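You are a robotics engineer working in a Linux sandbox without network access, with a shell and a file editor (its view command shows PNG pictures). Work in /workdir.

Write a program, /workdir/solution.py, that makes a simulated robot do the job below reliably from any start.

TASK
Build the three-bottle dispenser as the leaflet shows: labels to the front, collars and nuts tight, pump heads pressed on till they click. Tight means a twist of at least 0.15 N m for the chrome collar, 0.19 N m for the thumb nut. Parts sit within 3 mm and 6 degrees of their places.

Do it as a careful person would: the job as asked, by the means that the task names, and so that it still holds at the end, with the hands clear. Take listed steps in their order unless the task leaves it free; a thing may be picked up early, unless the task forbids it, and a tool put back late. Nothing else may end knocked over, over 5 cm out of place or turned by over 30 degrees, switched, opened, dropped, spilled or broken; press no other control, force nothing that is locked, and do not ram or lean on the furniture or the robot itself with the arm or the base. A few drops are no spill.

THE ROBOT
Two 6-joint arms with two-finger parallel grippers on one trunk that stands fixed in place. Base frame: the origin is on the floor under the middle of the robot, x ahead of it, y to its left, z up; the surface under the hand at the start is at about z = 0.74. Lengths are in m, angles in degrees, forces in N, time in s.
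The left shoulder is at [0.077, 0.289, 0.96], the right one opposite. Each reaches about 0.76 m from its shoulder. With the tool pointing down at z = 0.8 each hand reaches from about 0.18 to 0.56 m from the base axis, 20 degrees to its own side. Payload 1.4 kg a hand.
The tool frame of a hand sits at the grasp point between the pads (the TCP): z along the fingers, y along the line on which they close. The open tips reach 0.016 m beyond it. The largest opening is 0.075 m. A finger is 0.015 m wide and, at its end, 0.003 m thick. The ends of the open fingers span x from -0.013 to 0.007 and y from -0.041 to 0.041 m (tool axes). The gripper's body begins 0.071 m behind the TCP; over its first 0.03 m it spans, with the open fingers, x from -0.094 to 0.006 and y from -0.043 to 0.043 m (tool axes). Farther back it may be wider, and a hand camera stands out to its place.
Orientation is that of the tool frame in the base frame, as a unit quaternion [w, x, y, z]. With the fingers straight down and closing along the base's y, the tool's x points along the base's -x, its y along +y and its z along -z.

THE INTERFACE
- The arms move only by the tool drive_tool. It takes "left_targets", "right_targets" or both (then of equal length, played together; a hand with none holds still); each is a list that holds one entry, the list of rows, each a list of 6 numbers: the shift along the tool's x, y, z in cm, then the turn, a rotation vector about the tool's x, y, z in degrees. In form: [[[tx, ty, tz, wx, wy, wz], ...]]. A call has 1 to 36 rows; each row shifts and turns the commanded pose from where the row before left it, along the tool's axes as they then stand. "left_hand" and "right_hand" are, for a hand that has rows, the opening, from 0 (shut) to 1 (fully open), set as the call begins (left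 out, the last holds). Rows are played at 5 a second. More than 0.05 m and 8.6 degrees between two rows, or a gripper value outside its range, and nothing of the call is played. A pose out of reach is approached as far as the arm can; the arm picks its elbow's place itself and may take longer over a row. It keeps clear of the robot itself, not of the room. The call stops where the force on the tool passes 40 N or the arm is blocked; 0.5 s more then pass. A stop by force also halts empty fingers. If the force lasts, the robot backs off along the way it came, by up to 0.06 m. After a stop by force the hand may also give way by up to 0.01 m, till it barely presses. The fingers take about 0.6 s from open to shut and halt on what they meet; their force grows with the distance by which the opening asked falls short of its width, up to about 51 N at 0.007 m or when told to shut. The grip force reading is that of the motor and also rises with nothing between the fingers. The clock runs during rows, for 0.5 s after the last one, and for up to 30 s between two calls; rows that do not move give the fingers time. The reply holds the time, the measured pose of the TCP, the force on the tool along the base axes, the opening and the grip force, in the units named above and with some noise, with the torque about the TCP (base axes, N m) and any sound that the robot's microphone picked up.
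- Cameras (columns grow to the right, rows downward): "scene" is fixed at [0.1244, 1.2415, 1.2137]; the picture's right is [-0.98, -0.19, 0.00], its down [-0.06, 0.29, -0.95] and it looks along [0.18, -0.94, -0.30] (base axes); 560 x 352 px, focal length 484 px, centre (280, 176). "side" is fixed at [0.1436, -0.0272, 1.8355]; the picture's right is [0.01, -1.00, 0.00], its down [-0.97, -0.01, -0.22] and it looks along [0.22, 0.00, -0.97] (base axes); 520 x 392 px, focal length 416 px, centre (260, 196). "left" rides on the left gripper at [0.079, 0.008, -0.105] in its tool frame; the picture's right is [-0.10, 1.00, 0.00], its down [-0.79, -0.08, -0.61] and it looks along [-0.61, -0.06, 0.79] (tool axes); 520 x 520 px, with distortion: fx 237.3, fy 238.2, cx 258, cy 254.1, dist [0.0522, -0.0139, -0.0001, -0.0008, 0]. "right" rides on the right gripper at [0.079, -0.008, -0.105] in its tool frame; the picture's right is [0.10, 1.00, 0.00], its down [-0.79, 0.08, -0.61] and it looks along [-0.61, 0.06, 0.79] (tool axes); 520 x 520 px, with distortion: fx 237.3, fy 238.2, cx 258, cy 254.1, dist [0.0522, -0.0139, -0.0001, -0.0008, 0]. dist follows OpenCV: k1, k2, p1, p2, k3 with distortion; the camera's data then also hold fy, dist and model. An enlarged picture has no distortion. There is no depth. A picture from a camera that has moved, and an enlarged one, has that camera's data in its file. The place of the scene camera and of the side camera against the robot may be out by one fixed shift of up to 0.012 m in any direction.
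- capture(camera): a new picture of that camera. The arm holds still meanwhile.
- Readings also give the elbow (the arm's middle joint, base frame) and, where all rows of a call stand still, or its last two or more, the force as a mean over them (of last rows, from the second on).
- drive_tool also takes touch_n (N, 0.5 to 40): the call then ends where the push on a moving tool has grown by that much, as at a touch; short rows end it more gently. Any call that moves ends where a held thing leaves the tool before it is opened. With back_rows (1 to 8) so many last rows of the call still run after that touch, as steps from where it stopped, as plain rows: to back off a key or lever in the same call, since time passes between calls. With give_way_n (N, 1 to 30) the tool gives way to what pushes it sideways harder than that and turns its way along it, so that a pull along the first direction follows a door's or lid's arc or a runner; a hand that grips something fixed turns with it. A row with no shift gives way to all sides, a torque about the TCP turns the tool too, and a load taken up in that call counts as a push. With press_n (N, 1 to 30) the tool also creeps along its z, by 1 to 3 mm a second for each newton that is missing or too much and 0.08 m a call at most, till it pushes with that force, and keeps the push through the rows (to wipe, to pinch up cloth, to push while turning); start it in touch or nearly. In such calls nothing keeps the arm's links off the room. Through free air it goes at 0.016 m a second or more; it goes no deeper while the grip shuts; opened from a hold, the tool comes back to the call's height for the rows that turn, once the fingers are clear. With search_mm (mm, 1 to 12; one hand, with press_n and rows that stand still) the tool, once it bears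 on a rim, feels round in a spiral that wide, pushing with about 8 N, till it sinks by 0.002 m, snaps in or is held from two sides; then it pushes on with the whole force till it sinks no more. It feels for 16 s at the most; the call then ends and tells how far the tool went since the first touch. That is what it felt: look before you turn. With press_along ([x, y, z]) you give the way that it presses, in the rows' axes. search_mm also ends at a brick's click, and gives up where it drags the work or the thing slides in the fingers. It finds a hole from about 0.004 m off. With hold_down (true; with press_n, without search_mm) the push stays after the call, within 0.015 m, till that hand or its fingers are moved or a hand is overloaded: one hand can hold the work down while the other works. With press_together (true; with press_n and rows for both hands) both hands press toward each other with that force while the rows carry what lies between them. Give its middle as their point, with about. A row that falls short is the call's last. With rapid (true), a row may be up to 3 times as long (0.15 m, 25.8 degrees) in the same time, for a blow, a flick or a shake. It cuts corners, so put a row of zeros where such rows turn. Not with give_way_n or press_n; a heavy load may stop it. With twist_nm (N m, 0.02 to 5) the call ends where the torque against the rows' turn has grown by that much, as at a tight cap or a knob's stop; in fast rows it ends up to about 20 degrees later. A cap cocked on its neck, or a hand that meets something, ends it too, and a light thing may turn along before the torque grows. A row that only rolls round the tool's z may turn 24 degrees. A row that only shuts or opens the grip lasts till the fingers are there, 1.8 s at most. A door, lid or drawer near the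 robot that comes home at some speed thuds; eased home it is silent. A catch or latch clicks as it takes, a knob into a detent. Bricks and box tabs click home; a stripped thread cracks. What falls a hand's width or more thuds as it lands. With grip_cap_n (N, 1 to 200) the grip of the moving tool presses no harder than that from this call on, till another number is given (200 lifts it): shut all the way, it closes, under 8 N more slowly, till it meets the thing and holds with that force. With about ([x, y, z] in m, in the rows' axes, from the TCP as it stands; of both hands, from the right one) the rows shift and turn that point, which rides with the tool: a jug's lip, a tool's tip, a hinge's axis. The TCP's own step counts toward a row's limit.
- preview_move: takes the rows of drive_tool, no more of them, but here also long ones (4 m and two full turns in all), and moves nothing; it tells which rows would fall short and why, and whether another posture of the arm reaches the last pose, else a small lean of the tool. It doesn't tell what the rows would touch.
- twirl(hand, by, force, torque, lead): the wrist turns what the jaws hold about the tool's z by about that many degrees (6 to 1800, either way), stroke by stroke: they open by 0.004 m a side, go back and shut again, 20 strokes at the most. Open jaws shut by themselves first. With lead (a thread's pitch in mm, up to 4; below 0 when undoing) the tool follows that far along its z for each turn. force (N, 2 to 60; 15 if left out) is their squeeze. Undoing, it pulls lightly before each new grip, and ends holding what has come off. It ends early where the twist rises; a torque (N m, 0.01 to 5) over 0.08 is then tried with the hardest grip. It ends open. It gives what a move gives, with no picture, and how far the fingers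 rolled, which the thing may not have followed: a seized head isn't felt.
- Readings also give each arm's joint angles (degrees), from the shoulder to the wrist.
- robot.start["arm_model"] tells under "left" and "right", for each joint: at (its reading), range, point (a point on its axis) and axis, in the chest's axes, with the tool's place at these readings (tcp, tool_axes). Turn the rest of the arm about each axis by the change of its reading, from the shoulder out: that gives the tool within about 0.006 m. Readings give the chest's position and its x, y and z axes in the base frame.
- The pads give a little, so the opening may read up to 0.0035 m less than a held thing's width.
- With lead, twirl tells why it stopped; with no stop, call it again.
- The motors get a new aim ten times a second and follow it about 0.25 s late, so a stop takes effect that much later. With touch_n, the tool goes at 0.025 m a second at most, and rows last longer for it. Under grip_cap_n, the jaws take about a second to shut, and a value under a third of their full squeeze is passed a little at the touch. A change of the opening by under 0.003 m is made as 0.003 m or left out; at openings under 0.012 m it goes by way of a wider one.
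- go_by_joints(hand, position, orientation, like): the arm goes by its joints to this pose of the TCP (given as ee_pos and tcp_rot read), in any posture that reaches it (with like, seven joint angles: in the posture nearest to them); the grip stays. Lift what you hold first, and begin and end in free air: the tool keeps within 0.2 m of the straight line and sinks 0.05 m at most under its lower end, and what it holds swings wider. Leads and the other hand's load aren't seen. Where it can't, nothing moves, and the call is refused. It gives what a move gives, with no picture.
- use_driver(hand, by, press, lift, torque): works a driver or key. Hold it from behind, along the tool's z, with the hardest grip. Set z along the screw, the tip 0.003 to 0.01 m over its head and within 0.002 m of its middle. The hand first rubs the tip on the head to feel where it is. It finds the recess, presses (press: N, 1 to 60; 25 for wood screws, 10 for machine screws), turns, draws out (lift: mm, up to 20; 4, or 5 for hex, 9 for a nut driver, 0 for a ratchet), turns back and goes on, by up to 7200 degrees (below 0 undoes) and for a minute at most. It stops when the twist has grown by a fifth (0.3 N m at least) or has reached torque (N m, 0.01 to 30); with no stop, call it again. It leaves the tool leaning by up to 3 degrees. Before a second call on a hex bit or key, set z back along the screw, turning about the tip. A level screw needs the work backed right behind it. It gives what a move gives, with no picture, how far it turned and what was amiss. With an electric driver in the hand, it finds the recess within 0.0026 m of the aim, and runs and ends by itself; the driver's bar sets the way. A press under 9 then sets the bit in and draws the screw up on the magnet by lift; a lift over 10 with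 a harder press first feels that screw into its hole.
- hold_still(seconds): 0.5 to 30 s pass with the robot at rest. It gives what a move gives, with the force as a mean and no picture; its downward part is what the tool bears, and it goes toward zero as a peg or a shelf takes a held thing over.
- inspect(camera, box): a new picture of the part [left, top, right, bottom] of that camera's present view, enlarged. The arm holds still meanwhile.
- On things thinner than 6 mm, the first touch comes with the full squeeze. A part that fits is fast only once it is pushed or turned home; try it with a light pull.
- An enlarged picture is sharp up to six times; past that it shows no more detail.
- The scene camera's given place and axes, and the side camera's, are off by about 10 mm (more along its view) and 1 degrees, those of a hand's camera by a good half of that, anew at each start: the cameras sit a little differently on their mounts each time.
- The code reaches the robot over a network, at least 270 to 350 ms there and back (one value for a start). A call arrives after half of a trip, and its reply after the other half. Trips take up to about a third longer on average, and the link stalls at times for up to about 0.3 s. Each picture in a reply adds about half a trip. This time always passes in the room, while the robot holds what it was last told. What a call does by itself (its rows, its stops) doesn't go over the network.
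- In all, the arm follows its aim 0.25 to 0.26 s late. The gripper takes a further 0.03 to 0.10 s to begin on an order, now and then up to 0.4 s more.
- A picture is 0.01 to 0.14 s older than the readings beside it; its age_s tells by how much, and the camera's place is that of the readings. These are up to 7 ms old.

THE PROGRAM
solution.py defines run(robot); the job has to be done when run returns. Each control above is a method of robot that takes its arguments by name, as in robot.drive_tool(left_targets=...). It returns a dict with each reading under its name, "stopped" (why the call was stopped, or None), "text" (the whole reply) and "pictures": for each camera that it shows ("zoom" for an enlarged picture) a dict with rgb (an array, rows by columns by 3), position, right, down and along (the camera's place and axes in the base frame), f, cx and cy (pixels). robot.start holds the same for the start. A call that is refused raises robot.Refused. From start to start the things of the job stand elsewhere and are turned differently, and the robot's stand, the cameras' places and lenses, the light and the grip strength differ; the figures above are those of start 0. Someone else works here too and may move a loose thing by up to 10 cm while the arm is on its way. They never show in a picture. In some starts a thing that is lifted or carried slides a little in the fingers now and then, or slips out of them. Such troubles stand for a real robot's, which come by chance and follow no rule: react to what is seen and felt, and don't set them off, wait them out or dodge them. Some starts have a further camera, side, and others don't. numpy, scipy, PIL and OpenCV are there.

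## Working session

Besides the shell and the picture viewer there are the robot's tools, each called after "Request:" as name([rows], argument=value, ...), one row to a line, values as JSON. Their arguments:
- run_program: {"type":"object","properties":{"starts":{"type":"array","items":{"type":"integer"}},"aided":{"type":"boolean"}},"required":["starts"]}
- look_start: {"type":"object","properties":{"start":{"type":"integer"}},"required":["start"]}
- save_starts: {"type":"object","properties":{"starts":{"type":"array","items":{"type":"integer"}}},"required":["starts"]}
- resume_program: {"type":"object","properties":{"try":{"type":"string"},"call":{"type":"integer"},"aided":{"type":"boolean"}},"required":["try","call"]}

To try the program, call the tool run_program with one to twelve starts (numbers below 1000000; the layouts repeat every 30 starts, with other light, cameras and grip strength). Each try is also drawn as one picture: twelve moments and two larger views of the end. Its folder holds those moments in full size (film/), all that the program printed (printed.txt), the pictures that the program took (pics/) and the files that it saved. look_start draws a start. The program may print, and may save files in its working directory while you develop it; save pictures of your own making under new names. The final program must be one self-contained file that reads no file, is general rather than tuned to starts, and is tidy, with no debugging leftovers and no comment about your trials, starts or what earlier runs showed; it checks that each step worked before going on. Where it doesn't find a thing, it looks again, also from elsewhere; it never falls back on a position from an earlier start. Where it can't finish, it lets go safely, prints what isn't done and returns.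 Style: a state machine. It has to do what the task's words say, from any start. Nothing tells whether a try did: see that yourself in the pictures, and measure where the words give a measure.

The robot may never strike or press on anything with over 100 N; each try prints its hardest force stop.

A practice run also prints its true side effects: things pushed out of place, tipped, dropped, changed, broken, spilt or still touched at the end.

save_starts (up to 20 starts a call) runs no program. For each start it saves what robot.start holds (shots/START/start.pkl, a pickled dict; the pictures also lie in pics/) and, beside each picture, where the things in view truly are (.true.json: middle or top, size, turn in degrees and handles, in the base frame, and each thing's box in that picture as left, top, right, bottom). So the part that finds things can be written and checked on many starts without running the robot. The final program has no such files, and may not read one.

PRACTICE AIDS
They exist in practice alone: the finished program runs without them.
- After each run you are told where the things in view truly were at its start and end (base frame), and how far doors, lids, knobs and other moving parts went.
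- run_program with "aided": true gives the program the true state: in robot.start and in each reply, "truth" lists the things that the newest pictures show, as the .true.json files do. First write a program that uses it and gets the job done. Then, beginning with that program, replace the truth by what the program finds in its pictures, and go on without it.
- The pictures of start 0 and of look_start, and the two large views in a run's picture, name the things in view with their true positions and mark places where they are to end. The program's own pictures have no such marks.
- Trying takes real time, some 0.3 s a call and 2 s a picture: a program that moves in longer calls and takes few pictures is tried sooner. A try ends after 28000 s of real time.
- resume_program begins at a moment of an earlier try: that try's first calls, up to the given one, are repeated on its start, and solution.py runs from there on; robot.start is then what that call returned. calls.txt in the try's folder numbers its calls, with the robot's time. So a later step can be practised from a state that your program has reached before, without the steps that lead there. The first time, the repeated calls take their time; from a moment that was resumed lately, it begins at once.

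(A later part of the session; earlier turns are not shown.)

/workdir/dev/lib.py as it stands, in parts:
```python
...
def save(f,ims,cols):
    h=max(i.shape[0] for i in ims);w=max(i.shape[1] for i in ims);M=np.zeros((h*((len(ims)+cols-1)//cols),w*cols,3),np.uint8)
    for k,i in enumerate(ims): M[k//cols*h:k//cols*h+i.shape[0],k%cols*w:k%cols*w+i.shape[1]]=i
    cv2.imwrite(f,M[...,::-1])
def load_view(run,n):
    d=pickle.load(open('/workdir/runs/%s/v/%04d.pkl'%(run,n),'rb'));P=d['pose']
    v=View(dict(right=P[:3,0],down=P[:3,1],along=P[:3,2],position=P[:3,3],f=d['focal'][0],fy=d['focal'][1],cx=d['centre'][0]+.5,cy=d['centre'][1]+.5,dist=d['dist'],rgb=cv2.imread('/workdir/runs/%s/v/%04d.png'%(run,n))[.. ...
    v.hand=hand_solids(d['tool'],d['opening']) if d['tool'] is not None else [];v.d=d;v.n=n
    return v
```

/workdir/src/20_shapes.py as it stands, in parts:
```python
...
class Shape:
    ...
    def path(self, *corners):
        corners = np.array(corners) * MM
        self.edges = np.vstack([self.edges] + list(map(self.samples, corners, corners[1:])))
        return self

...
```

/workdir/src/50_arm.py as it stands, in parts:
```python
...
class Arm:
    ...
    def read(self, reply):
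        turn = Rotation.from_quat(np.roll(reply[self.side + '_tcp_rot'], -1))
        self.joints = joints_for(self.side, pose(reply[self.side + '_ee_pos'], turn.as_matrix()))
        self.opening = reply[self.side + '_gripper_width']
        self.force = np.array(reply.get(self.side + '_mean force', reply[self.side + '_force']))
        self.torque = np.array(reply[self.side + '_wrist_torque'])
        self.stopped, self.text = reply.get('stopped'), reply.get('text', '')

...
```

```bash
cd /workdir && cat src/80_job.py dev/hook.py dev/exp.py dev/lib.py dev/truth.py
```

```text
# ------------------------------------------------------------------------- state machine

class Job:
    """One part that is to go to one place along the stand."""

    def __init__(self, kind, along, colour=None):
        self.kind, self.along, self.colour = kind, along * MM, colour
        self.thing, self.done, self.attempts = None, False, 0


def lookouts(arm, target, things, count, reach=0.3, pitch=40, seed=0):
    """Poses from which to see the target, with the arm's postures as unlike as can be."""
    random, options = np.random.default_rng(seed), []
    heading = np.arctan2(*(target - SHOULDERS[arm.side])[1::-1])
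    for _ in range(300):
        azimuth, lean, roll, ahead, aside = random.uniform(
            (-80, 0, -15, 0, -15), (80, pitch, 15, 18, 15)) * DEG
        tool = viewpoint(target, hand_axes(heading + azimuth, lean, roll), ahead, aside,
                         reach + random.uniform(-0.04, 0.04))
        joints = arm.posture(tool)
        if strain(joints) < 0.7 and crowding(carry(tool, OPEN_HAND), things, 10 * MM) < 0.2:
            options.append((tool, joints))
    if not options:
        return []
    postures = np.array([joints for _, joints in options])
    apart, chosen = -np.linalg.norm(postures - postures.mean(0), axis=1), []
    for _ in range(count):
        chosen.append(options[apart.argmax()])
        apart = np.min([np.linalg.norm(postures - joints, axis=1) for _, joints in chosen], 0)
    return [chosen[0][0]] + [tool for tool, _ in sorted(chosen[1:], key=lambda pair: pair[1][5])]


class Builder:
    def __init__(self, robot):
        self.arms = [Arm(robot, side) for side in SHOULDERS]
        self.arm = self.stand = self.job = self.plan = self.held = None
        self.parts, self.jobs = [], []
        self.furniture = [Thing(DECK, np.eye(4)), Thing(UNSEEN, np.eye(4))]
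        self.state = 'find_stand'

    def advance(self):
        self.state = getattr(self, self.state)()

    # Helpers

    def things(self, *left_out):
        return [thing for thing in self.furniture + self.parts if thing not in left_out]

    def bodies(self, *left_out):
        return [(thing.pose, thing.shape.solids) for thing in self.things(*left_out)
                if thing.shape not in (UNSEEN, EASEL)]

    def use(self, arm):
        """Makes this the working arm, and takes the other out of its way."""
        for other in self.arms:
            outward = np.sign(SHOULDERS[other.side][1])
            rest = pose((0.3, 0.46 * outward, 0.99), hand_axes(0.5 * outward, 0))
            if other is not arm and distance(other.tool, rest) > 0.02:
                self.arm = other
                self.travel(rest, FULL_OPENING)
        self.arm = arm

    def travel(self, goal, opening=None):
        points, load = hand_points(max(self.arm.opening, opening or 0)), None
        if self.held is not None:
            load = self.plan.thing
            points = np.vstack([points, carry(self.held, load.kind.points)])
        way = route(self.arm, lifted(goal, RISE), points, self.things(load))
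        self.arm.arrive(goal, way=way, opening=opening)

    def sight_stand(self):
        """Sets the working arm's calibration right by a look at the stand."""
        arm, view, stand = self.arm, self.arm.look(), self.stand
        self.follow_load()
        trial = arm.calibration.moved_to(arm.joints)
        slopes, view.pose = trial.slopes(stand.pose[:3, 3]), trial.camera(arm.joints)
        spread = np.linalg.cholesky(slopes @ trial.covariance @ slopes.T)
        fit = Fit(view, stand.shape, stand.pose, spread, self.bodies(stand))
        if fit.quality < 0.6 or fit.count < 40:
            return False
        trial.learn(slopes, fit.twist, fit.information)
        arm.calibration = trial
        self.follow_load()
        return True

    def follow_load(self):
        if self.held is not None:
            self.plan.thing.pose = self.arm.tool @ self.held

    def measure(self, view, thing, shift, rise=1.0, turn=0.0, tilt=0.0):
        """Fits a thing anew; it may be off by so many millimetres and degrees."""
        spread = np.array([shift * MM, shift * MM, rise * MM, tilt * DEG, tilt * DEG, turn * DEG])
        fit = Fit(view, thing.shape, thing.pose, spread, self.bodies(thing))
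        if fit.quality > 0.6:
            thing.pose = fit.pose
        return fit.quality > 0.6

    def measure_load(self, view):
        """Finds how the part sits in the fingers."""
        thing, tool = self.plan.thing, self.arm.tool
        self.follow_load()
        spread = np.kron(np.eye(2), tool[:3, :3]) * np.r_[
            np.array([1.5, 0.5, 1.5]) * MM, np.array([0.7, 3, 1.5]) * DEG]
        fit = Fit(view, thing.shape, thing.pose, spread, self.bodies(thing), carry(tool, PAD))
        if fit.quality > 0.6:
            self.held, thing.pose = inverse(tool) @ fit.pose, fit.pose
        return fit.quality > 0.6

    def base(self):
        """The part that the present job's part goes onto, if there is one."""
        kind = {PUMP: BOTTLE, HEAD: PUMP}.get(self.job.kind)
        return next((job.thing for job in self.jobs
                     if job.kind is kind and job.along == self.job.along), None)

    def seat(self):
        kind = self.job.kind
        seat = self.stand.pose @ pose((0, self.job.along, kind.seat))
        return seat

    # States

    def calibrate(self):
        for arm in self.arms:
            self.use(arm)
            tips = 0
            for tool in lookouts(arm, carry(self.stand.pose, UP * 0.03), self.things(), 7):
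                self.travel(tool, FULL_OPENING)
                self.sight_stand()
                if tips < 2:
                    view = arm.look(carry(arm.tool, FINGERTIP + [(0, -0.05, 0), (0, 0.05, 0)]))
                    tips += arm.calibration.learn_fingertips(view, arm.opening)
        return 'survey'

    def choose(self):
        self.job = next((job for job in self.jobs if not job.done), None)
        if self.job is None:
            return None
        used = [job.thing for job in self.jobs if job.done]
        choice = [thing for thing in self.parts if thing.kind is self.job.kind
                  and thing.colour == self.job.colour and thing not in used]
        self.plan = plan_transfer(self.arms, choice, self.seat(), self.stand, self.things())
        return 'approach'

    def approach(self):
        thing = self.plan.thing
        self.use(self.plan.arm)
        self.travel(lifted(self.plan.grasp(), HOVER), thing.kind.width + SPARE)
        view = self.arm.look(thing.corners())
        if not self.measure(view, thing, 3, 1.5, 4 * thing.kind.keyed):
            raise Trouble('the %s is not where it was' % thing.kind.name)
        return 'grip'

    def grip(self):
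        thing, arm = self.plan.thing, self.arm
        arm.arrive(self.plan.grasp(), HOVER + RISE)
        self.measure(arm.look(thing.corners()), thing, 1.5, 1, 2 * thing.kind.keyed)
        if np.linalg.norm(arm.tool[:3, 3] - self.plan.grasp()[:3, 3]) > 1.5 * MM:
            arm.arrive(self.plan.grasp(), HOVER)
        arm.grip(0)
        self.held = inverse(arm.tool) @ thing.pose
        self.held = pose((0, -carry(self.held, UP * thing.kind.floor)[1], 0)) @ self.held
        arm.move(lifted(arm.tool, thing.kind.draw), stride=0.008)
        self.follow_load()
        self.measure_load(arm.look(thing.corners()))
        return 'carry'

    def aim(self, height):
        """The tool's pose that holds the part at this height over its goal."""
        return lifted(self.plan.goal, height) @ inverse(self.held)

    def carry(self):
        kind = self.job.kind
        self.travel(self.aim(kind.drop * self.plan.seated + 0.008))
        return 'align'

    def align(self):
        arm, thing, base, goal = self.arm, self.plan.thing, self.base(), self.plan.goal
        height = thing.kind.drop * self.plan.seated + 0.004
        for _ in range(5):
            self.sight_stand()
            view = arm.look(np.vstack([thing.corners(), carry(goal, [UP * (height - 0.025)])]))
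            self.measure_load(view)
            if base and self.plan.seated:
                base.pose = self.stand.pose @ pose((0, self.job.along, base.kind.seat))
                self.measure(view, base, 1, 0.3, base.kind.keyed)
                goal[:2, 3] = base.pose[:2, 3]
            miss = twist_of(inverse(goal) @ thing.pose)
            log('  miss', miss / U6)
            if np.hypot(*miss[:2]) < 0.8 * MM and np.abs(miss[3:]).max() < 1 * DEG:
                break
            arm.arrive(self.aim(height))
        return 'insert'

    def insert(self):
        self.arm.press(4, 1.5 + self.job.kind.drop / 0.016)
        self.follow_load()
        self.measure_load(self.arm.look(self.plan.thing.corners()))
        return {COLLAR: 'fasten', NUT: 'fasten', HEAD: 'click'}.get(self.job.kind, 'release')

    def fasten(self):
        arm, thing, kind = self.arm, self.plan.thing, self.job.kind
        pitch, seat = leans(kind)[self.plan.row][0], self.seat()
        middle = arm.azimuth
        first, last = sweep(arm, kind, seat, middle, pitch, self.things(thing))
        log('  sweep', np.array([first, middle, last]) / DEG)
        seat[2, 3], force, self.held = thing.pose[2, 3], 20 if kind is COLLAR else 25, None

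        def swing(end, sink=0.0, stride=SWING):
            start = middle + wrap(arm.azimuth - middle)
            angles = np.linspace(start, end, int(abs(end - start) / stride) + 2)
            return [arm.posture(lifted(grasp(kind, seat, each, pitch), -sink)) for each in angles]

        for stroke in range(self.strokes):
            stopped = arm.follow([arm.aim] * 4 + swing(last, 1.5 * MM), 0, rest=0, grip_cap_n=force, twist_nm=0.15)
            arm.follow([arm.aim] * 2 + swing(middle if stopped else first), kind.width + 0.012, rest=1)
            thing.pose = seat.copy()
            if self.measure(arm.look(thing.corners()), thing, 2, 2):
                seat[2, 3] = thing.pose[2, 3]
            log('  STROKE', stroke, near(self, kind.name, seat), near(self, 'stand', seat))
            if stopped:
                arm.grip(0, force)
                stopped = arm.follow(swing(middle - 20 * DEG, 0, 1.5 * DEG), rest=0, twist_nm=0.26)
                arm.grip(kind.width + 0.012)
                arm.look(thing.corners())
                log('  CONFIRM', stopped, wrap(arm.azimuth - middle) / DEG, near(self, kind.name, seat), near(self, 'stand', seat))
                if stopped:
                    break
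        return 'release'

    def click(self):
        for force in (8, 14, 20, 27):
            self.arm.press(force, 1.5)
            self.measure_load(self.arm.look(self.plan.thing.corners()))
            log('  CLICK', force, near(self, 'head', self.seat()), near(self, 'pump', self.seat()))
        return 'release'

    def release(self):
        arm, thing = self.arm, self.plan.thing
        arm.grip(thing.kind.width + 0.01)
        self.held = None
        arm.move(lifted(arm.tool, 0.04), stride=0.01)
        return 'verify'

    def verify(self):
        thing = self.plan.thing
        self.sight_stand()
        self.measure(self.arm.look(thing.corners()), thing, 1.5, 2, 2 * thing.kind.keyed, 0.5)
        if self.plan.seated:
            self.job.thing, self.job.done = thing, True
            thing.pose = self.seat()
        return 'choose'


def run(robot):
    builder = Builder(robot)
    while builder.state:
        builder.advance()

# ============================== DEV HOOK ==============================
import pickle,io,os,sys,time,traceback,json
np.set_printoptions(precision=1,suppress=True,linewidth=200)
exec(open('/workdir/dev/truth.py').read())
U6=np.r_[[MM]*3,[DEG]*3]
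class Dev: n=0;pic=0;t=0;truth=[];builder=None;last=None;logf=None;tag=''
def log(*a):
    if Dev.logf is None: Dev.logf=open('dev.log','w')
    print(*a,file=Dev.logf,flush=True)
class Spy:
    def __init__(s,robot): s.r=robot;s.start=robot.start;s.Refused=robot.Refused;s.note(robot.start)
    def note(s,r):
        Dev.t=r.get('time',Dev.t)
        if 'truth' in r: Dev.truth=r['truth']
    def __getattr__(s,name):
        def call(**kw):
            r=getattr(s.r,name)(**kw);Dev.n+=1;s.note(r)
            if 'left_ee_pos' in r:
                Dev.last=r
                h=kw.get('hand') or ('left' if 'left_targets' in kw else 'right')
                rows=np.array(kw.get(h+'_targets',[[[0]*6]])[0])
                extra=' '.join('%s=%.3g'%(k.split('_')[0] if 'hand' not in k else 'open',v) for k,v in kw.items() if 'targets' not in k and isinstance(v,(int,float)))
                new={k:v for k,v in r.items() if k not in('stopped','time','text','pictures','truth','chest position','chest axes') and not k.startswith(('left','right','stopped'))}
                odd=[l for l in r['text'].split('\n') if l.split(':')[0] not in r and l.strip()]
                log(' #%d %.0fs %s n%d'%(Dev.n,Dev.t,h[0],len(rows)),rows[:,:3].sum(0)*10,extra,'F',np.array(r.get(h+'_mean force',r[h+'_force'])),'T',r[h+'_wrist_torque'],'w%.1f f%.0f'%(r[h+'_gripper_width']*1e3,r[h+'_finger_force']),(r['stopped'] or '').split(';')[0].replace(' (%s hand)'%h,'')[8:],new or '',' / '.join(odd)[:300])
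            return r
        return call
def shape_name(sh):
    for k in KINDS.values():
        if k.shape is sh: return k.name
    return next((k for k,v in globals().items() if v is sh),'stand')
def overlay(v,fits=(),sc=1):
    im=cv2.resize(v.rgb,None,fx=sc,fy=sc,interpolation=cv2.INTER_CUBIC)
    for f in fits:
        if f.quality>0:
            for u,m in zip(v.project(carry(f.pose,f.local)),f.matched):
                if abs(u).max()<5000: cv2.circle(im,tuple(np.round(((u+.5)*sc-.5)*16).astype(int)),14,(0,255,255) if m else (255,0,0),-1,cv2.LINE_AA,4)
    return im
_view=View.__init__
def _v(s,p): _view(s,p);s.n=Dev.n;s.fits=[]
View.__init__=_v
_look=Arm.look
def _l(s,*a,**k):
    v=_look(s,*a,**k);os.makedirs('v',exist_ok=True);cv2.imwrite('v/%04d.png'%v.n,v.rgb[...,::-1]);dumpview(v);return v
Arm.look=_l
def dumpview(v):
    pickle.dump(dict(pose=v.pose,focal=v.focal,centre=v.centre,dist=v.dist,tool=v.hand[0][0] if v.hand else None,opening=np.linalg.norm(v.hand[1][0][:3,3]-v.hand[2][0][:3,3]) if v.hand else 0,truth=Dev.truth,state=Dev.tag,
        fits=[dict(shape=shape_name(f.shape),guess=f.guess,spread=f.spread,pivot=f.pivot,pose=f.pose,quality=f.quality,others=[(T,next((shape_name(t.shape) for t in Dev.builder.things() if t.shape.solids is s),None)) for T,s in f.others]) for f in v.fits]),open('v/%04d.pkl'%v.n,'wb'))
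def versus_truth(name,T):
    c=[(np.linalg.norm(true_pose(t)[:3,3]-T[:3,3]),i) for i,t in enumerate(Dev.truth) if (kind_of(t['name']) or Dev).__dict__.get('name')==name]
    if not c or min(c)[0]>.03: return ''
    t=Dev.truth[min(c)[1]];P=true_pose(t)
    return 'vs truth %s yaw %.0f (tilt %s)'%((T[:3,3]-P[:3,3])/MM,wrap(yaw_of(T)-yaw_of(P))/DEG if name in('bottle','head','plate') else 0,t['tilt'])
_fit=Fit.__init__
def _f(s,view,*a,**k):
    _fit(s,view,*a,**k);view.fits.append(s);name=shape_name(s.shape);st=Dev.builder.stand
    log('  v%d %s q%.2f n%d sh%.2f d'%(view.n,name,s.quality,s.count,s.share),getattr(s,'twist',np.zeros(6))/U6,'at',carry(inverse(st.pose),s.pose[:3,3])/MM if st else '','tilt%.1f yaw%.1f'%(tilt_of(s.pose)/DEG,yaw_of(s.pose)/DEG),versus_truth(name,s.pose))
    os.makedirs('v',exist_ok=True);cv2.imwrite('v/%04d.jpg'%view.n,overlay(view,view.fits)[...,::-1]);dumpview(view)
Fit.__init__=_f
_tips=Calibration.learn_fingertips
def _t(s,v,o):
    ok=_tips(s,v,o);log('  tips',ok,carry(inverse(step(s.values[s.MOUNT]))@inverse(s.mount),FINGERTIP)/MM);return ok
Calibration.learn_fingertips=_t
class P(pickle.Pickler):
    def persistent_id(s,o):
        if isinstance(o,Spy): return 'robot'
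        if isinstance(o,Shape): return 'shape:'+shape_name(o)
        if isinstance(o,View): return 'view:'+('left' if o is Dev.builder.arms[0].lens else 'right' if o is Dev.builder.arms[1].lens else '')
        if isinstance(o,Kind): return 'g:'+o.name.upper()
        if isinstance(o,type) and globals().get(o.__name__) is o and o.__module__==Builder.__module__: return 'g:'+o.__name__
def restore(f,robot,n):
    st=pickle.load(open(os.path.dirname(f)+'/start.pkl','rb'))
    class Un(pickle.Unpickler):
        def persistent_load(s,i):
            if i=='robot':return robot
            k,v=i.split(':')
            if k=='view':return View(st[v]) if v else None
            if k=='shape':return stand_shape() if v=='stand' else globals()[v] if v.isupper() else globals()[v.upper()].shape
            return globals()[v]
    return Un(open(f,'rb')).load(),st
def truth_stand(s):
    t=[t for t in Dev.truth if 'stand' in t['name']][0];s.stand=Thing(stand_shape(),true_pose(t));s.furniture+=[s.stand,Thing(EASEL,s.stand.pose)];Dev.first=Dev.truth;return 'calibrate'
def truth_survey(s):
    s.parts=[part(kind_of(t['name']),true_pose(t),colour_of(t['name'])) for t in Dev.first if kind_of(t['name'])]
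    s.furniture=[t for t in s.furniture if t.shape is not UNSEEN]+[Thing(RACK,p.pose) for p in s.parts if p.kind is PUMP]
    s.jobs=[Job(BOTTLE,y,c) for y,c in zip(POCKETS,('green','orange','blue'))]+[Job(k,y) for k,ys in((PUMP,POCKETS),(COLLAR,POCKETS),(PLATE,(0,)),(NUT,POSTS),(HEAD,POCKETS)) for y in ys]
    return 'choose'
if not hasattr(Builder,'find_stand'): Builder.find_stand,Builder.survey=truth_stand,truth_survey
def run(robot):
    robot=Spy(robot);os.makedirs('s',exist_ok=True)
    if RESUME:
        b,st=restore('/workdir/runs/%s/s/%04d.pkl'%RESUME,robot,RESUME[1]);Dev.n=RESUME[1]
    else: b=Builder(robot);st={h:robot.start['pictures'][h] for h in SHOULDERS}
    pickle.dump(st,open('s/start.pkl','wb'));Dev.builder=b;t0=time.time()
    try:
        while b.state:
            with open('s/%04d.pkl'%Dev.n,'wb') as f:P(f).dump(b)
            j=b.job;Dev.tag=str(b.state)
            log('== %s @%d %.0fs real%.0f'%(b.state,Dev.n,Dev.t,time.time()-t0),*((j.kind.name,round(j.along*1e3)) if j else ()),*(('%s pitch/roll %s az%.0f'%(b.plan.arm.side,np.array(leans(j.kind)[b.plan.row])/DEG,AZIMUTHS[b.plan.column]/DEG),'seat' if b.plan.seated else 'STOPOVER','cost%.1f'%b.plan.cost) if b.state=='approach' else ()))
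            if experiment(b): break
            b.advance()
    except Exception: log(traceback.format_exc());print(traceback.format_exc()[-600:])
    print('calls',Dev.n,'time',Dev.t,'real %.0f'%(time.time()-t0))
def x_calibrate(self):
    for arm in self.arms:
        self.use(arm)
        for tool in lookouts(arm,np.array([.45,0,TABLE]),self.things(),1,reach=.38,pitch=20):
            self.travel(tool,FULL_OPENING);Dev.tag='overview';arm.look()
        window=arm.window(carry(arm.tool, FINGERTIP + [(0, -0.05, 0), (0, 0.05, 0)]));views=[]
        for tool in lookouts(arm, carry(self.stand.pose, UP * 0.03), self.things(), 7):
            self.travel(tool, FULL_OPENING);Dev.tag='lookout';self.sight_stand();Dev.tag='tips';views.append(arm.look(window=window))
        arm.calibration.learn_fingertips(views,arm.opening)
    for y in (-.4,-.2,0,.2,.4):
        for x in (-.11,.08):
            tg=carry(self.stand.pose,(x,y,0));arm=self.arms[int(tg[1]<0)];self.use(arm)
            T=lookouts(arm,tg,self.things(),1,reach=.32,pitch=20)
            if not T: log('NO LOOKOUT',x,y);continue
            self.travel(T[0],FULL_OPENING);Dev.tag='tile';arm.look(tg+circle_points(.14,.02))
    return None
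Builder.calibrate=x_calibrate
def truth_stand(s):
    t=[t for t in Dev.truth if 'stand' in t['name']]
    if not t:
        for a in s.arms: a.look();t+=[t for t in Dev.truth if 'stand' in t['name']]
    if not t:
        a=s.arms[0];s.use(a);s.travel(lookouts(a,np.array([.45,0,TABLE]),s.things(),1,reach=.38,pitch=20)[0]);a.look();t=[t for t in Dev.truth if 'stand' in t['name']]
    s.stand=Thing(stand_shape(),true_pose(t[0]));s.furniture+=[s.stand,Thing(EASEL,s.stand.pose)];return 'calibrate'
Builder.find_stand=truth_stand
def experiment(b): return False
import glob,pickle,sys,json
for _f in sorted(glob.glob('/workdir/src/*.py')): exec(compile(open(_f).read(),_f,'exec'))
np.set_printoptions(precision=2,suppress=True,linewidth=170)
def overlay(v,fits=(),sc=1,pts=None):
    im=cv2.resize(v.rgb,None,fx=sc,fy=sc,interpolation=cv2.INTER_CUBIC)
    def dot(u,c):
        if abs(u).max()<5000: cv2.circle(im,tuple(np.round(((u+.5)*sc-.5)*16).astype(int)),16,c,-1,cv2.LINE_AA,4)
    for f in fits:
        if f.quality>0:
            for u,m in zip(v.project(carry(f.pose,f.local)),f.matched): dot(u,(0,255,255) if m else (255,0,0))
    if pts is not None:
        for u in v.project(pts): dot(u,(255,0,255))
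    return im
def save(f,ims,cols):
    h=max(i.shape[0] for i in ims);w=max(i.shape[1] for i in ims);M=np.zeros((h*((len(ims)+cols-1)//cols),w*cols,3),np.uint8)
    for k,i in enumerate(ims): M[k//cols*h:k//cols*h+i.shape[0],k%cols*w:k%cols*w+i.shape[1]]=i
    cv2.imwrite(f,M[...,::-1])
def load_view(run,n):
    d=pickle.load(open('/workdir/runs/%s/v/%04d.pkl'%(run,n),'rb'));P=d['pose']
    v=View(dict(right=P[:3,0],down=P[:3,1],along=P[:3,2],position=P[:3,3],f=d['focal'][0],fy=d['focal'][1],cx=d['centre'][0]+.5,cy=d['centre'][1]+.5,dist=d['dist'],rgb=cv2.imread('/workdir/runs/%s/v/%04d.png'%(run,n))[...,::-1]))
    v.hand=hand_solids(d['tool'],d['opening']) if d['tool'] is not None else [];v.d=d;v.n=n
    return v
KINDS={'bottle':BOTTLE,'white pump':PUMP,'collar':COLLAR,'plate':PLATE,'nut':NUT,'head':HEAD}
def kind_of(n): return next((k for w,k in KINDS.items() if n.endswith(w)),None)
def colour_of(n): return 'green' if 'shampoo' in n else 'orange' if 'body' in n else 'blue' if 'soap' in n else None
def true_pose(t):
    T=upright((*t['centre'][:2],t['foot_top_z'][0]),(t['yaw']+90)*DEG)@pose((.0095*('head' in t['name']),0,0))
    if 'plate' in t['name'] and abs(yaw_of(T))>2: T=T@upright((0,0,0),np.pi)
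    return T
def layout(n):
    import glob,json
    out=[]
    for f in sorted(glob.glob(f'/workdir/shots/{n%30}/pics/*.true.json')):
        for t in json.load(open(f))['things']:
            if not any(o['name']==t['name'] and o['centre']==t['centre'] for o in out): out.append(t)
    return out
```

```bash
cd /workdir && awk '/^def near/{p=1} /^def x_/{p=1} p' runs/018_start0/solution.py | tail -130; for n in 2 5 6 7 8 9 10 11; do echo "== $n"; cat runs/019_start$n/dev.log | cut -c1-150 | grep -v "^ *[0-9.]* tile" | head -24; done | head -120
```

```text
def near(b,name,T):
    c=[(np.linalg.norm(true_pose(t)[:2,3]-T[:2,3]),i) for i,t in enumerate(Dev.truth) if t['name'].endswith(name)]
    if not c: return None
    t=Dev.truth[min(c)[1]];return [t['centre'][:2],t['foot_top_z'][0],t['yaw'],t['tilt']]
def x_calibrate(self):
    for arm in self.arms:
        self.use(arm)
        for tool in lookouts(arm, carry(self.stand.pose, UP * 0.03), self.things(), 7):
            self.travel(tool, FULL_OPENING);self.sight_stand()
    truth_survey(self)
    for arm in self.arms:
        self.use(arm);random=np.random.default_rng(0);opts=[]
        for _ in range(150):
            tg=carry(self.stand.pose,(random.uniform(-.12,.12),random.uniform(-.42,.42),0))
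            tool=viewpoint(tg,hand_axes(random.uniform(-1.8,1.8),random.uniform(0,.3)),31*DEG,0,.33)
            eye=carry(tool,EYE);tips=carry(tool,FINGERTIP+[(0,s*.04,0) for s in(-1,1)]);sp=eye+(tips-eye)*((TABLE-eye[2])/(tips-eye)[:,2])[:,None]
            pts=np.linspace(tips,sp+UP*.002,14).reshape(-1,3)
            c=strain(arm.posture(tool))
            if c<1: opts.append((c+sum(np.exp(-t.gap(pts)/.015) for t in self.things())*5+crowding(carry(tool,hand_points(.075)),self.things(),.01)+50*(np.abs(carry(inverse(self.stand.pose),sp)[:,:2])>(.17,.47)).any(),tool))
        ok=0
        for c,tool in sorted(opts,key=lambda o:o[0])[:5]:
            self.travel(tool,FULL_OPENING)
            ok+=arm.calibration.learn_fingertips(arm.look(carry(arm.tool, FINGERTIP + [(0, -0.05, 0), (0, 0.05, 0)])),arm.opening)
            if ok==2:break
    self.jobs=[Job(BOTTLE,-62,'blue'),Job(PUMP,-62),Job(COLLAR,-62),Job(PLATE,0),Job(NUT,-116),Job(HEAD,-62)]
    return 'choose'
Builder.calibrate=x_calibrate
_carry=Builder.carry
def x_carry(self):
    if self.job.kind is PLATE:
        self.travel(pose((-.04,0,0))@self.aim(PLATE.drop+.008));self.sight_stand();self.measure_load(self.arm.look(self.plan.thing.corners()))
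        self.arm.arrive(self.aim(PLATE.drop+.004));self.follow_load();self.measure_load(self.arm.look(self.plan.thing.corners()))
        return 'insert'
    return _carry(self)
Builder.carry=x_carry
def x_insert(self):
    arm,thing,kind=self.arm,self.plan.thing,self.job.kind
    rest={COLLAR:6.3,NUT:7.3,HEAD:10}.get(kind,0)*MM*self.plan.seated;left=kind.drop*self.plan.seated+.004-rest
    for k in range(4):
        z=arm.tool[2,3];arm.press(4,2+left/.014);self.follow_load();self.measure_load(arm.look(thing.corners()))
        left=thing.pose[2,3]-self.plan.goal[2,3]-rest;log('  LEFT %.1f sank %.1f'%(left/MM,(z-arm.tool[2,3])/MM),near(self,kind.name,thing.pose))
        if left<1.8*MM:break
        if z-arm.tool[2,3]<1*MM or k==2:
            arm.press(8,1,search_mm=4);log('  SEARCH',arm.text[-300:].replace('\n',' / ')if 0 else '')
    return {COLLAR:'fasten',NUT:'fasten',HEAD:'click'}.get(kind,'release') if self.plan.seated else 'release'
Builder.insert=x_insert
def x_fasten(self):
    arm, thing, kind = self.arm, self.plan.thing, self.job.kind
    pitch, seat = leans(kind)[self.plan.row][0], self.seat()
    middle = arm.azimuth
    first, last = sweep(arm, kind, seat, middle, pitch, self.things(thing))
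    log('  sweep', np.array([first, middle, last]) / DEG)
    seat[2, 3], self.held = thing.pose[2, 3], None
    force=32
    def swing(end, sink=0.0, stride=SWING):
        start = middle + wrap(arm.azimuth - middle)
        angles = np.linspace(start, end, int(abs(end - start) / stride) + 2)
        return [arm.posture(lifted(grasp(kind, seat, each, pitch), -sink)) for each in angles]
    for stroke in range(int(({COLLAR:3.05,NUT:5.9}[kind]*2*np.pi)/(first-last))+5):
        a0=arm.azimuth
        stopped = arm.follow([arm.aim] * 4 + swing(last, 1.5 * MM), 0, rest=0, grip_cap_n=force, twist_nm=0.2)
        turned=((a0-arm.azimuth)/DEG+20)%360-20
        arm.follow([arm.aim] * 2 + swing(first), kind.width + 0.012, rest=1)
        thing.pose = seat.copy()
        if self.measure(arm.look(thing.corners()), thing, 2, 2):
            seat[2, 3] = thing.pose[2, 3]
        log('  STROKE', stroke,'turned %.0f'%turned,stopped, near(self, kind.name, seat), near(self, 'stand', seat))
        if stopped and seat[2,3]<self.seat()[2,3]+1.5*MM: break
    self.x=(seat,middle,first,last,pitch)
    return 'strip'
Builder.fasten=x_fasten
def x_strip(self):
    arm, thing, kind = self.arm, self.plan.thing, self.job.kind
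    seat,middle,first,last,pitch=self.x
    at=lambda a:arm.posture(grasp(kind,seat,a,pitch))
    a=middle+wrap(arm.azimuth-middle)-12*DEG;arm.follow([at(a+8*DEG),at(a+4*DEG),at(a)],rest=2);T0=arm.torque[2];arm.grip(0)
    for k in range(16 if kind is COLLAR else 22):
        a-=3*DEG
        if a<last:break
        arm.follow([at(a)],rest=2);txt=arm.text;T=arm.torque[2]
        if k%2: arm.look(thing.corners())
        log('  STEP %d lag %.1f T %.2f'%(3*k+3,wrap(arm.azimuth-a)/DEG,T-T0),near(self,kind.name,seat)[1:3] if k%2 else '',near(self,'bottle',seat)[2:] if k%2 and near(self,'bottle',seat) else '',near(self,'stand',seat)[2] if k%2 and near(self,'stand',seat) else '')
        if 'crack' in txt or arm.stopped: break
    return 'release'
Builder.strip=x_strip
def x_click(self):
    for force in (8, 12, 16, 21, 27):
        self.arm.press(force, 2)
        self.measure_load(self.arm.look(self.plan.thing.corners()))
        log('  CLICK', force, near(self, 'head', self.seat()), near(self, 'pump', self.seat()))
    return 'release'
Builder.click=x_click
def experiment(b):
    return Dev.t>1100
== 2
== find_stand @0 0s real0
 #3 4s r n13 [-42.1  20.1  16.7] open=1 F [ 0.7 -0.6  0.6] T [0.02, -0.01, 0.01] w74.9 f0   
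 #4 11s l n26 [-303.6 -386.5   -4. ]  F [ 1.7 -1.8  0.6] T [0.05, 0.01, 0.01] w74.9 f0   
== calibrate @5 11s real11
 #6 14s l n8 [-2.   0.3 -1. ] open=1 F [ 1.4 -1.8  0.6] T [0.03, -0.03, 0.04] w74.9 f0   
 #8 18s l n15 [-25.  176.6  27. ] open=1 F [ 1.4 -0.4  0.8] T [0.08, 0.04, 0.04] w74.9 f0   
  v9 stand q0.78 n223 sh0.61 d [-13.9  10.7  -3.7   1.1   2.8   1. ] at [-13.9  10.7  -3.7] tilt3.1 yaw1.0 
 #11 25s l n24 [123.3 -83.   -7.9] open=1 F [-0.3  0.   0.8] T [0.05, 0.04, 0.06] w74.9 f0   
  v12 stand q0.84 n376 sh1.00 d [-3.4 -1.1 -5.3 -0.   2.   0.2] at [-3.4 -1.1 -5.3] tilt2.0 yaw0.2 
 #14 30s l n12 [-104.8   14.    40.9] open=1 F [ 1.2 -0.8  0.5] T [0.0, -0.01, 0.04] w74.9 f0   
  v15 stand q0.85 n275 sh0.73 d [ 0.8 -0.6 -1.3 -0.1 -0.1  0.1] at [ 0.8 -0.6 -1.3] tilt0.2 yaw0.1 
 #17 35s l n15 [   9.4 -123.2   -1.2] open=1 F [ 1.8 -2.1  0.2] T [0.04, -0.02, 0.01] w74.9 f0   
  v18 stand q0.80 n331 sh0.93 d [-4.4 -1.6  1.8 -0.  -0.5 -0.3] at [-4.4 -1.6  1.8] tilt0.5 yaw-0.3 
 #20 40s l n15 [ 56.3 163.3 -14.3] open=1 F [-0.1 -0.1  0.9] T [-0.01, 0.03, 0.02] w74.9 f0   
  v21 stand q0.79 n368 sh1.00 d [ 0.9  0.9  0.5 -0.1  0.1  0. ] at [0.9 0.9 0.5] tilt0.1 yaw0.0 
 #23 46s l n18 [ -2.  -31.7   6.4] open=1 F [-0.3 -0.2  0.8] T [0.01, 0.02, 0.04] w74.9 f0   
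  v24 stand q0.73 n265 sh0.78 d [ 0.  -1.6  0.6 -0.2 -0.  -0.1] at [ 0.  -1.6  0.6] tilt0.2 yaw-0.1 
 #26 50s l n13 [-1.8 71.3 -9.6] open=1 F [ 0.6 -0.4  0.7] T [0.06, 0.02, 0.04] w74.9 f0   
  v27 stand q0.87 n238 sh0.82 d [-1.1 -0.8 -2.4 -0.1  0.4 -0. ] at [-1.1 -0.8 -2.4] tilt0.5 yaw-0.0 
  tips True [ -1.3 -15.7 135.5]
 #29 59s l n32 [ 320.4   63.8 -135.7] open=1 F [1.2 0.5 0.4] T [0.03, 0.01, 0.02] w74.9 f0   
 #30 64s r n23 [-88.3 393.   35. ] open=1 F [1.2 0.5 0.6] T [0.0, 0.01, 0.01] w74.9 f0   
 #32 68s r n12 [-70.9  57.6  34.3] open=1 F [1.4 0.6 0.5] T [0.02, 0.03, -0.01] w74.9 f0   
  v33 stand q0.77 n329 sh0.91 d [-9.8 11.6 10.7  3.3  1.  -2. ] at [-9.8 11.6 10.7] tilt3.4 yaw-2.0 
== 5
== find_stand @0 0s real0
== calibrate @0 0s real0
 #1 5s r n21 [ -71.  -328.4   25.2] open=1 F [ 0.7 -0.9  0.7] T [0.03, 0.02, 0.04] w75.0 f0   
 #2 10s l n18 [-77.5 -79.9  30.5] open=1 F [ 1.1 -1.1  0.1] T [0.03, 0.04, 0.03] w75.0 f0   
 #4 14s l n11 [40.7 85.5 45. ] open=1 F [-0.1 -0.3  0.7] T [0.04, 0.0, 0.01] w75.0 f0   
  v5 stand q0.76 n337 sh0.99 d [ 0.1 -9.6  3.2 -0.8 -1.6 -1.6] at [ 0.1 -9.6  3.2] tilt1.8 yaw-1.6 
 #7 20s l n22 [  79.9 -101.8   -8.2] open=1 F [-0.3  0.3  0.1] T [0.02, -0.05, 0.01] w75.0 f0   
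  v8 stand q0.84 n369 sh0.97 d [ 0.8 -4.3 -2.9 -0.3  1.2  0.2] at [ 0.8 -4.3 -2.9] tilt1.3 yaw0.2 
 #10 25s l n13 [-44.3  67.6 -53.9] open=1 F [ 0.1 -0.2  0.5] T [0.01, 0.03, -0.01] w75.0 f0   
  v11 stand q0.81 n359 sh1.00 d [ 1.1 -1.2  0.6 -0.1 -0.1  0.1] at [ 1.1 -1.2  0.6] tilt0.2 yaw0.1 
 #13 30s l n15 [-167.1  -10.1   81.7] open=1 F [ 0.7 -0.1  0.5] T [0.01, 0.03, 0.02] w75.0 f0   
  v14 stand q0.64 n122 sh0.61 d [ 0.6  0.4 -0.3  0.1 -0.1 -0.1] at [ 0.6  0.4 -0.3] tilt0.1 yaw-0.1 
 #16 36s l n18 [136.6  41.9 -21.6] open=1 F [-0.3 -0.1  0.5] T [0.03, 0.05, -0.01] w75.0 f0   
  v17 stand q0.80 n358 sh1.00 d [-0.3  0.9 -0.2 -0.   0.2  0. ] at [-0.3  0.9 -0.2] tilt0.2 yaw0.0 
 #19 42s l n21 [-12.7   0.2 -31.1] open=1 F [ 0.1 -0.1  1. ] T [0.05, 0.05, 0.02] w75.0 f0   
  v20 stand q0.71 n261 sh0.80 d [ 1.   0.   0.7 -0.  -0.   0. ] at [1.  0.  0.7] tilt0.0 yaw0.0 
 #22 47s l n14 [ 23.6 159.8  15.3] open=1 F [ 0.7 -0.4  0.7] T [0.08, 0.02, 0.0] w75.0 f0   
  v23 stand q0.77 n293 sh0.99 d [ 1.6 -1.4 -0.3 -0.1 -0.2 -0.1] at [ 1.6 -1.4 -0.3] tilt0.2 yaw-0.1 
  tips False [ -2.9 -18.9 138.8]
 #25 56s l n33 [ 330.2   60.  -163.5] open=1 F [1.6 0.9 0.6] T [0.0, 0.02, -0.04] w75.0 f0   
 #26 62s r n23 [-87.  392.7  34.9] open=1 F [1.6 0.6 0.8] T [0.0, 0.02, 0.03] w75.0 f0   
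 #28 66s r n13 [  8.1 144.    9.4] open=1 F [0.3 0.4 0.4] T [0.0, -0.01, 0.0] w75.0 f0   
  v29 stand q0.77 n330 sh0.96 d [ -1.9 -15.4  -0.4  -1.3   1.9  -3. ] at [ -1.9 -15.4  -0.4] tilt2.3 yaw-3.0 
 #31 73s r n22 [109.9 -95.6  -2.3] open=1 F [0.8 0.1 0.6] T [0.06, 0.0, 0.02] w75.0 f0   
== 6
== find_stand @0 0s real0
== calibrate @0 0s real0
 #1 4s r n18 [ -24.7 -251.3  -16.5] open=1 F [ 0.8 -1.1  0.8] T [0.02, 0.01, 0.02] w74.9 f0   
 #2 9s l n18 [-72.6 -72.2   5. ] open=1 F [ 1.2 -1.7  0.9] T [-0.02, 0.01, 0.03] w74.9 f0   
 #4 12s l n10 [37.4 21.1 41.2] open=1 F [-0.1 -0.4  0.6] T [0.03, -0.01, 0.01] w74.9 f0   
  v5 stand q0.75 n292 sh0.87 d [-5.8  7.9 -2.3 -0.2  3.   0.7] at [-5.8  7.9 -2.3] tilt3.0 yaw0.7 
 #7 19s l n24 [ 67.1 -86.   -0.1] open=1 F [-0.1  0.   0.8] T [0.04, -0.02, 0.01] w74.9 f0   
  v8 stand q0.81 n351 sh0.97 d [-5.3  9.6  0.2  1.3  1.2  0.6] at [-5.3  9.6  0.2] tilt1.8 yaw0.6 
 #10 24s l n13 [-32.2  73.6 -47.9] open=1 F [-0.  -1.1  0.6] T [-0.02, 0.02, 0.01] w74.9 f0   
  v11 stand q0.82 n363 sh1.00 d [ 0.  -0.5 -1.7 -0.1  0.1 -0. ] at [ 0.  -0.5 -1.7] tilt0.2 yaw-0.0 
 #13 29s l n14 [-114.9  -87.1   68.5] open=1 F [ 2.3 -3.   0.6] T [-0.03, 0.03, 0.04] w74.9 f0   
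  v14 stand q0.74 n260 sh0.79 d [ 0.4 -0.9  0.3 -0.3 -0.2 -0.1] at [ 0.4 -0.9  0.3] tilt0.4 yaw-0.1 
 #16 35s l n20 [ 10.9 128.4   6.4] open=1 F [ 2.5 -1.1  0.7] T [0.02, 0.02, 0.01] w74.9 f0   
  v17 stand q0.90 n213 sh0.61 d [ 1.1 -3.   0.7 -0.5  0.  -0. ] at [ 1.1 -3.   0.7] tilt0.5 yaw-0.0 
 #19 40s l n14 [  66.4 -153.9  -40.2] open=1 F [-0.1 -0.1  0.7] T [0.06, -0.02, 0.01] w74.9 f0   
  v20 stand q0.78 n298 sh0.82 d [-0.8  1.  -0.4  0.   0.3 -0.1] at [-0.8  1.  -0.4] tilt0.3 yaw-0.1 
 #22 44s l n13 [36.5 53.8  7. ] open=1 F [-0.1 -0.4  0.8] T [0.03, 0.01, 0.03] w74.9 f0   
  v23 stand q0.90 n312 sh0.92 d [ 0.5 -0.8 -0.6 -0.1 -0.1 -0.1] at [ 0.5 -0.8 -0.6] tilt0.1 yaw-0.1 
  tips True [  2.3 -15.4 140.6]
 #25 54s l n35 [ 247.3  123.4 -182.7] open=1 F [1.2 0.6 1. ] T [0.01, 0.02, 0.05] w74.9 f0   
 #26 59s r n23 [-88.2 392.8  35.8] open=1 F [0.2 0.2 0.8] T [-0.05, -0.02, 0.01] w74.9 f0   
 #28 63s r n13 [ 52.8 114.5  41. ] open=1 F [0.7 0.2 0.5] T [-0.01, 0.01, 0.02] w74.9 f0   
  v29 stand q0.79 n342 sh0.96 d [-0.3 13.3  5.8  1.3 -1.2 -1.8] at [-0.3 13.3  5.8] tilt1.8 yaw-1.8 
 #31 70s r n22 [ 66.7 -93.4  -8.1] open=1 F [ 0.1 -0.1  0.8] T [0.02, 0.01, -0.03] w74.9 f0   
== 7
== find_stand @0 0s real0
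== calibrate @0 0s real0
 #1 3s r n13 [-51.6  37.9  42. ] open=1 F [ 0.2 -0.6  0.5] T [-0.02, 0.01, 0.0] w74.9 f0   
 #2 8s l n18 [-71.7 -72.8   4.6] open=1 F [ 0.  -0.2  0.6] T [0.0, 0.0, -0.04] w74.9 f0   
 #4 12s l n12 [ -2.9 103.7  18.1] open=1 F [ 1.8 -1.   0.5] T [0.04, 0.03, -0.01] w74.9 f0   
  v5 stand q0.68 n307 sh0.97 d [  2.2 -20.3  19.9  -2.7  -2.8   0.6] at [  2.2 -20.3  19.9] tilt3.9 yaw0.6 
 #7 18s l n22 [ 116.6 -104.6   -9.9] open=1 F [-0.2  0.1  0.6] T [-0.02, -0.03, 0.0] w74.9 f0   
  v8 stand q0.76 n341 sh1.00 d [  3.8 -11.7  -5.   -0.6   1.1   0.2] at [  3.8 -11.7  -5. ] tilt1.2 yaw0.2 
 #10 24s l n15 [-165.5  -72.9   45.1] open=1 F [ 2.8 -1.9  0.2] T [-0.01, 0.01, 0.04] w74.9 f0   
  v11 stand q0.69 n245 sh0.80 d [ 4.4  1.  -0.6  0.1  0.1 -0. ] at [ 4.4  1.  -0.6] tilt0.1 yaw-0.0 
 #13 30s l n21 [125.9  55.4 -49.6] open=1 F [-0.3 -0.4  0.9] T [0.08, 0.0, 0.01] w74.9 f0   
  v14 stand q0.74 n333 sh0.97 d [-0.7  0.2 -0.4 -0.2  0.2  0. ] at [-0.7  0.2 -0.4] tilt0.3 yaw0.0 
 #16 35s l n17 [-17.3  23.8   3.6] open=1 F [-0.3 -0.1  0.8] T [0.05, -0.02, 0.06] w74.9 f0   
  v17 stand q0.69 n253 sh0.79 d [-0.9  1.1 -0.9 -0.   0.4  0. ] at [-0.9  1.1 -0.9] tilt0.4 yaw0.0 
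 #19 40s l n14 [-108.6   27.7   43.6] open=1 F [ 2.  -2.7  0.7] T [0.01, 0.05, 0.02] w74.9 f0   
  v20 stand q0.87 n293 sh0.75 d [ 0.6 -1.8  0.5 -0.2 -0.   0. ] at [ 0.6 -1.8  0.5] tilt0.2 yaw0.0 
 #22 45s l n13 [145.1 -17.3   9.6] open=1 F [-0.4 -0.4  0.7] T [-0.02, 0.01, 0.01] w74.9 f0   
  v23 stand q0.84 n240 sh0.86 d [-0.1  0.5 -1.6  0.2  0.1 -0. ] at [-0.1  0.5 -1.6] tilt0.2 yaw-0.0 
  tips True [ -8.8 -12.1 132.2]
 #25 54s l n34 [ 317.7  101.8 -195.1] open=1 F [1.5 0.8 0.5] T [-0.03, -0.01, 0.02] w74.9 f0   
 #26 60s r n23 [-88.4 392.6  35.8] open=1 F [1.6 0.8 0.7] T [0.0, 0.02, 0.05] w74.9 f0   
 #28 63s r n11 [-3.5 88.2 15.6] open=1 F [1.3 0.8 0.4] T [0.01, 0.0, 0.03] w74.9 f0   
  v29 stand q0.77 n330 sh0.96 d [-6.6  5.9  5.   0.6 -0.2  1.7] at [-6.6  5.9  5. ] tilt0.7 yaw1.7 
 #31 70s r n22 [107.2 -89.8  -2.5] open=1 F [ 0.7 -0.2  0.2] T [0.04, -0.01, 0.03] w74.9 f0   
== 8
== find_stand @0 0s real0
== calibrate @0 0s real0
 #1 3s r n13 [-42.4  15.4 -16.7] open=1 F [ 0.9 -0.5  0.6] T [0.0, 0.02, -0.01] w75.0 f0   
 #2 8s l n18 [-99.3 -21.   44.5] open=1 F [ 1.3 -1.6  0.6] T [0.05, 0.05, 0.0] w75.0 f0   
 #4 12s l n13 [  5.1 119.4  60.6] open=1 F [-0.3 -0.2  0.7] T [0.05, 0.0, 0.0] w75.0 f0   
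  v5 stand q0.78 n335 sh0.96 d [ 3.2 10.7  5.   1.1  0.2  2.4] at [ 3.2 10.7  5. ] tilt1.1 yaw2.4 
 #7 19s l n22 [101.4 -61.4 -48.2] open=1 F [-0.1 -0.1  0.7] T [0.0, 0.0, 0.02] w75.0 f0   
  v8 stand q0.76 n338 sh1.00 d [-4.5 -1.6  2.4 -0.4 -0.3 -0.7] at [-4.5 -1.6  2.4] tilt0.5 yaw-0.7 
 #10 24s l n16 [-185.3  -69.8   49.5] open=1 F [ 3.6 -1.4  0.8] T [-0.02, 0.0, 0.0] w75.0 f0   
  v11 stand q0.79 n217 sh0.61 d [-0.3 -0.2  0.9  0.2  0.4  0.1] at [-0.3 -0.2  0.9] tilt0.4 yaw0.1 
 #13 29s l n13 [122.9  67.7 -52.9] open=1 F [ 1.5 -1.6  0.4] T [0.03, 0.02, 0.03] w75.0 f0   
  v14 stand q0.72 n321 sh1.00 d [ 0.8  1.6 -0.   0.1 -0.1  0.1] at [ 0.8  1.6 -0. ] tilt0.2 yaw0.1 
 #16 34s l n17 [31.9 28.5 24.9] open=1 F [-0.2 -0.2  0.7] T [0.03, 0.02, 0.03] w75.0 f0   
  v17 stand q0.74 n334 sh1.00 d [ 0.4  1.2 -0.4 -0.2  0.2  0.2] at [ 0.4  1.2 -0.4] tilt0.3 yaw0.2 
 #19 40s l n17 [-17.7  18.5   4.7] open=1 F [-0.2 -0.4  0.3] T [0.03, 0.01, 0.01] w75.0 f0   
  v20 stand q0.71 n260 sh0.78 d [ 0.3  0.6 -0.3 -0.   0.2 -0. ] at [ 0.3  0.6 -0.3] tilt0.2 yaw-0.0 
 #22 45s l n14 [42.3 51.6 10.1] open=1 F [-0.2  0.   0.7] T [0.01, -0.02, 0.01] w75.0 f0   
  v23 stand q0.85 n228 sh0.80 d [ 0.9 -0.7 -0.2 -0.   0.  -0.1] at [ 0.9 -0.7 -0.2] tilt0.0 yaw-0.1 
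  tips True [  6.1 -12.3 135.8]
```

```bash
cd /workdir && for n in 2 5 6 7 8 9 10 11; do echo "== $n: $(grep -h 'stand q' runs/019_start$n/dev.log | awk '{print $3}' | tr '\n' ' ')"; grep -h "tips\|NO LOOK\|Trace\|Error" runs/019_start$n/dev.log; done; ls runs/019_start5/v | tr '\n' ' '
```

```text
== 2: q0.78 q0.84 q0.85 q0.80 q0.79 q0.73 q0.87 q0.77 q0.93 q0.77 q0.81 q0.86 q0.88 q0.87 
  tips True [ -1.3 -15.7 135.5]
  tips True [  3.  -12.8 135.3]
== 5: q0.76 q0.84 q0.81 q0.64 q0.80 q0.71 q0.77 q0.77 q0.81 q0.81 q0.78 q0.87 q0.77 q0.80 
  tips False [ -2.9 -18.9 138.8]
  tips True [ -0.3 -11.5 142.5]
== 6: q0.75 q0.81 q0.82 q0.74 q0.90 q0.78 q0.90 q0.79 q0.79 q0.87 q0.82 q0.77 q0.87 q0.82 
  tips True [  2.3 -15.4 140.6]
  tips True [  4.9 -14.  143.1]
== 7: q0.68 q0.76 q0.69 q0.74 q0.69 q0.87 q0.84 q0.77 q0.83 q0.83 q0.78 q0.86 q0.71 q0.77 
  tips True [ -8.8 -12.1 132.2]
  tips True [  2.4 -18.8 136.6]
== 8: q0.78 q0.76 q0.79 q0.72 q0.74 q0.71 q0.85 q0.81 q0.81 q0.88 q0.80 q0.82 q0.83 q0.77 
  tips True [  6.1 -12.3 135.8]
  tips True [ -5.2 -18.1 153.4]
== 9: q0.79 q0.75 q0.87 q0.74 q0.85 q0.89 q0.88 q0.82 q0.92 q0.90 q0.79 q0.88 q0.68 q0.85 
  tips True [  0.5 -11.9 134.1]
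  tips True [  0.5 -18.7 139.2]
== 10: q0.75 q0.81 q0.75 q0.78 q0.71 q0.90 q0.89 q0.78 q0.91 q0.82 q0.80 q0.83 q0.73 q0.78 
  tips True [  1.8 -16.2 143.2]
  tips True [  0.6 -14.  150.4]
== 11: q0.76 q0.84 q0.67 q0.78 q0.81 q0.70 q0.88 q0.72 q0.89 q0.89 q0.69 q0.76 q0.86 q0.81 
  tips True [  2.  -19.3 148.5]
  tips True [  1.9 -14.9 134.6]
0003.pkl 0003.png 0005.jpg 0005.pkl 0005.png 0006.pkl 0006.png 0008.jpg 0008.pkl 0008.png 0009.pkl 0009.png 0011.jpg 0011.pkl 0011.png 0012.pkl 0012.png 0014.jpg 0014.pkl 0014.png 0015.pkl 0015.png 0017.jpg 0017.pkl 0017.png 0018.pkl 0018.png 0020.jpg 0020.pkl 0020.png 0021.pkl 0021.png 0023.jpg 0023.pkl 0023.png 0024.pkl 0024.png 0027.pkl 0027.png 0029.jpg 0029.pkl 0029.png 0030.pkl 0030.png 0032.jpg 0032.pkl 0032.png 0033.pkl 0033.png 0035.jpg 0035.pkl 0035.png 0036.pkl 0036.png 0038.jpg 0038.pkl 0038.png 0039.pkl 0039.png 0041.jpg 0041.pkl 0041.png 0042.pkl 0042.png 0044.jpg 0044.pkl 0044.png 0045.pkl 0045.png 0047.jpg 0047.pkl 0047.png 0048.pkl 0048.png 0050.pkl 0050.png 0052.pkl 0052.png 0054.pkl 0054.png 0056.pkl 0056.png 0059.pkl 0059.png 0061.pkl 0061.png 0063.pkl 0063.png 0065.pkl 0065.png 0067.pkl 0067.png 0069.pkl 0069.png 
```

```bash
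cd /workdir && cat > dev/t12.py <<'E'
exec(open('/workdir/dev/lib.py').read())
import os
def views(run,tag):
    out=[]
    for f in sorted(glob.glob('/workdir/runs/%s/v/*.pkl'%run)):
        if pickle.load(open(f,'rb'))['state']==tag: out.append(load_view(run,int(os.path.basename(f)[:4])))
    return out
if __name__=='__main__':
    ims=[]
    for n in sys.argv[2].split(','):
        ims+=[cv2.resize(v.rgb,None,fx=float(sys.argv[4]),fy=float(sys.argv[4]),interpolation=cv2.INTER_AREA) for v in views('019_start'+n,sys.argv[1])]
    save('/workdir/pics/m.png',ims,int(sys.argv[3]))
E
python3 dev/t12.py tile 5 4 0.75
```

```text
(no output)
```

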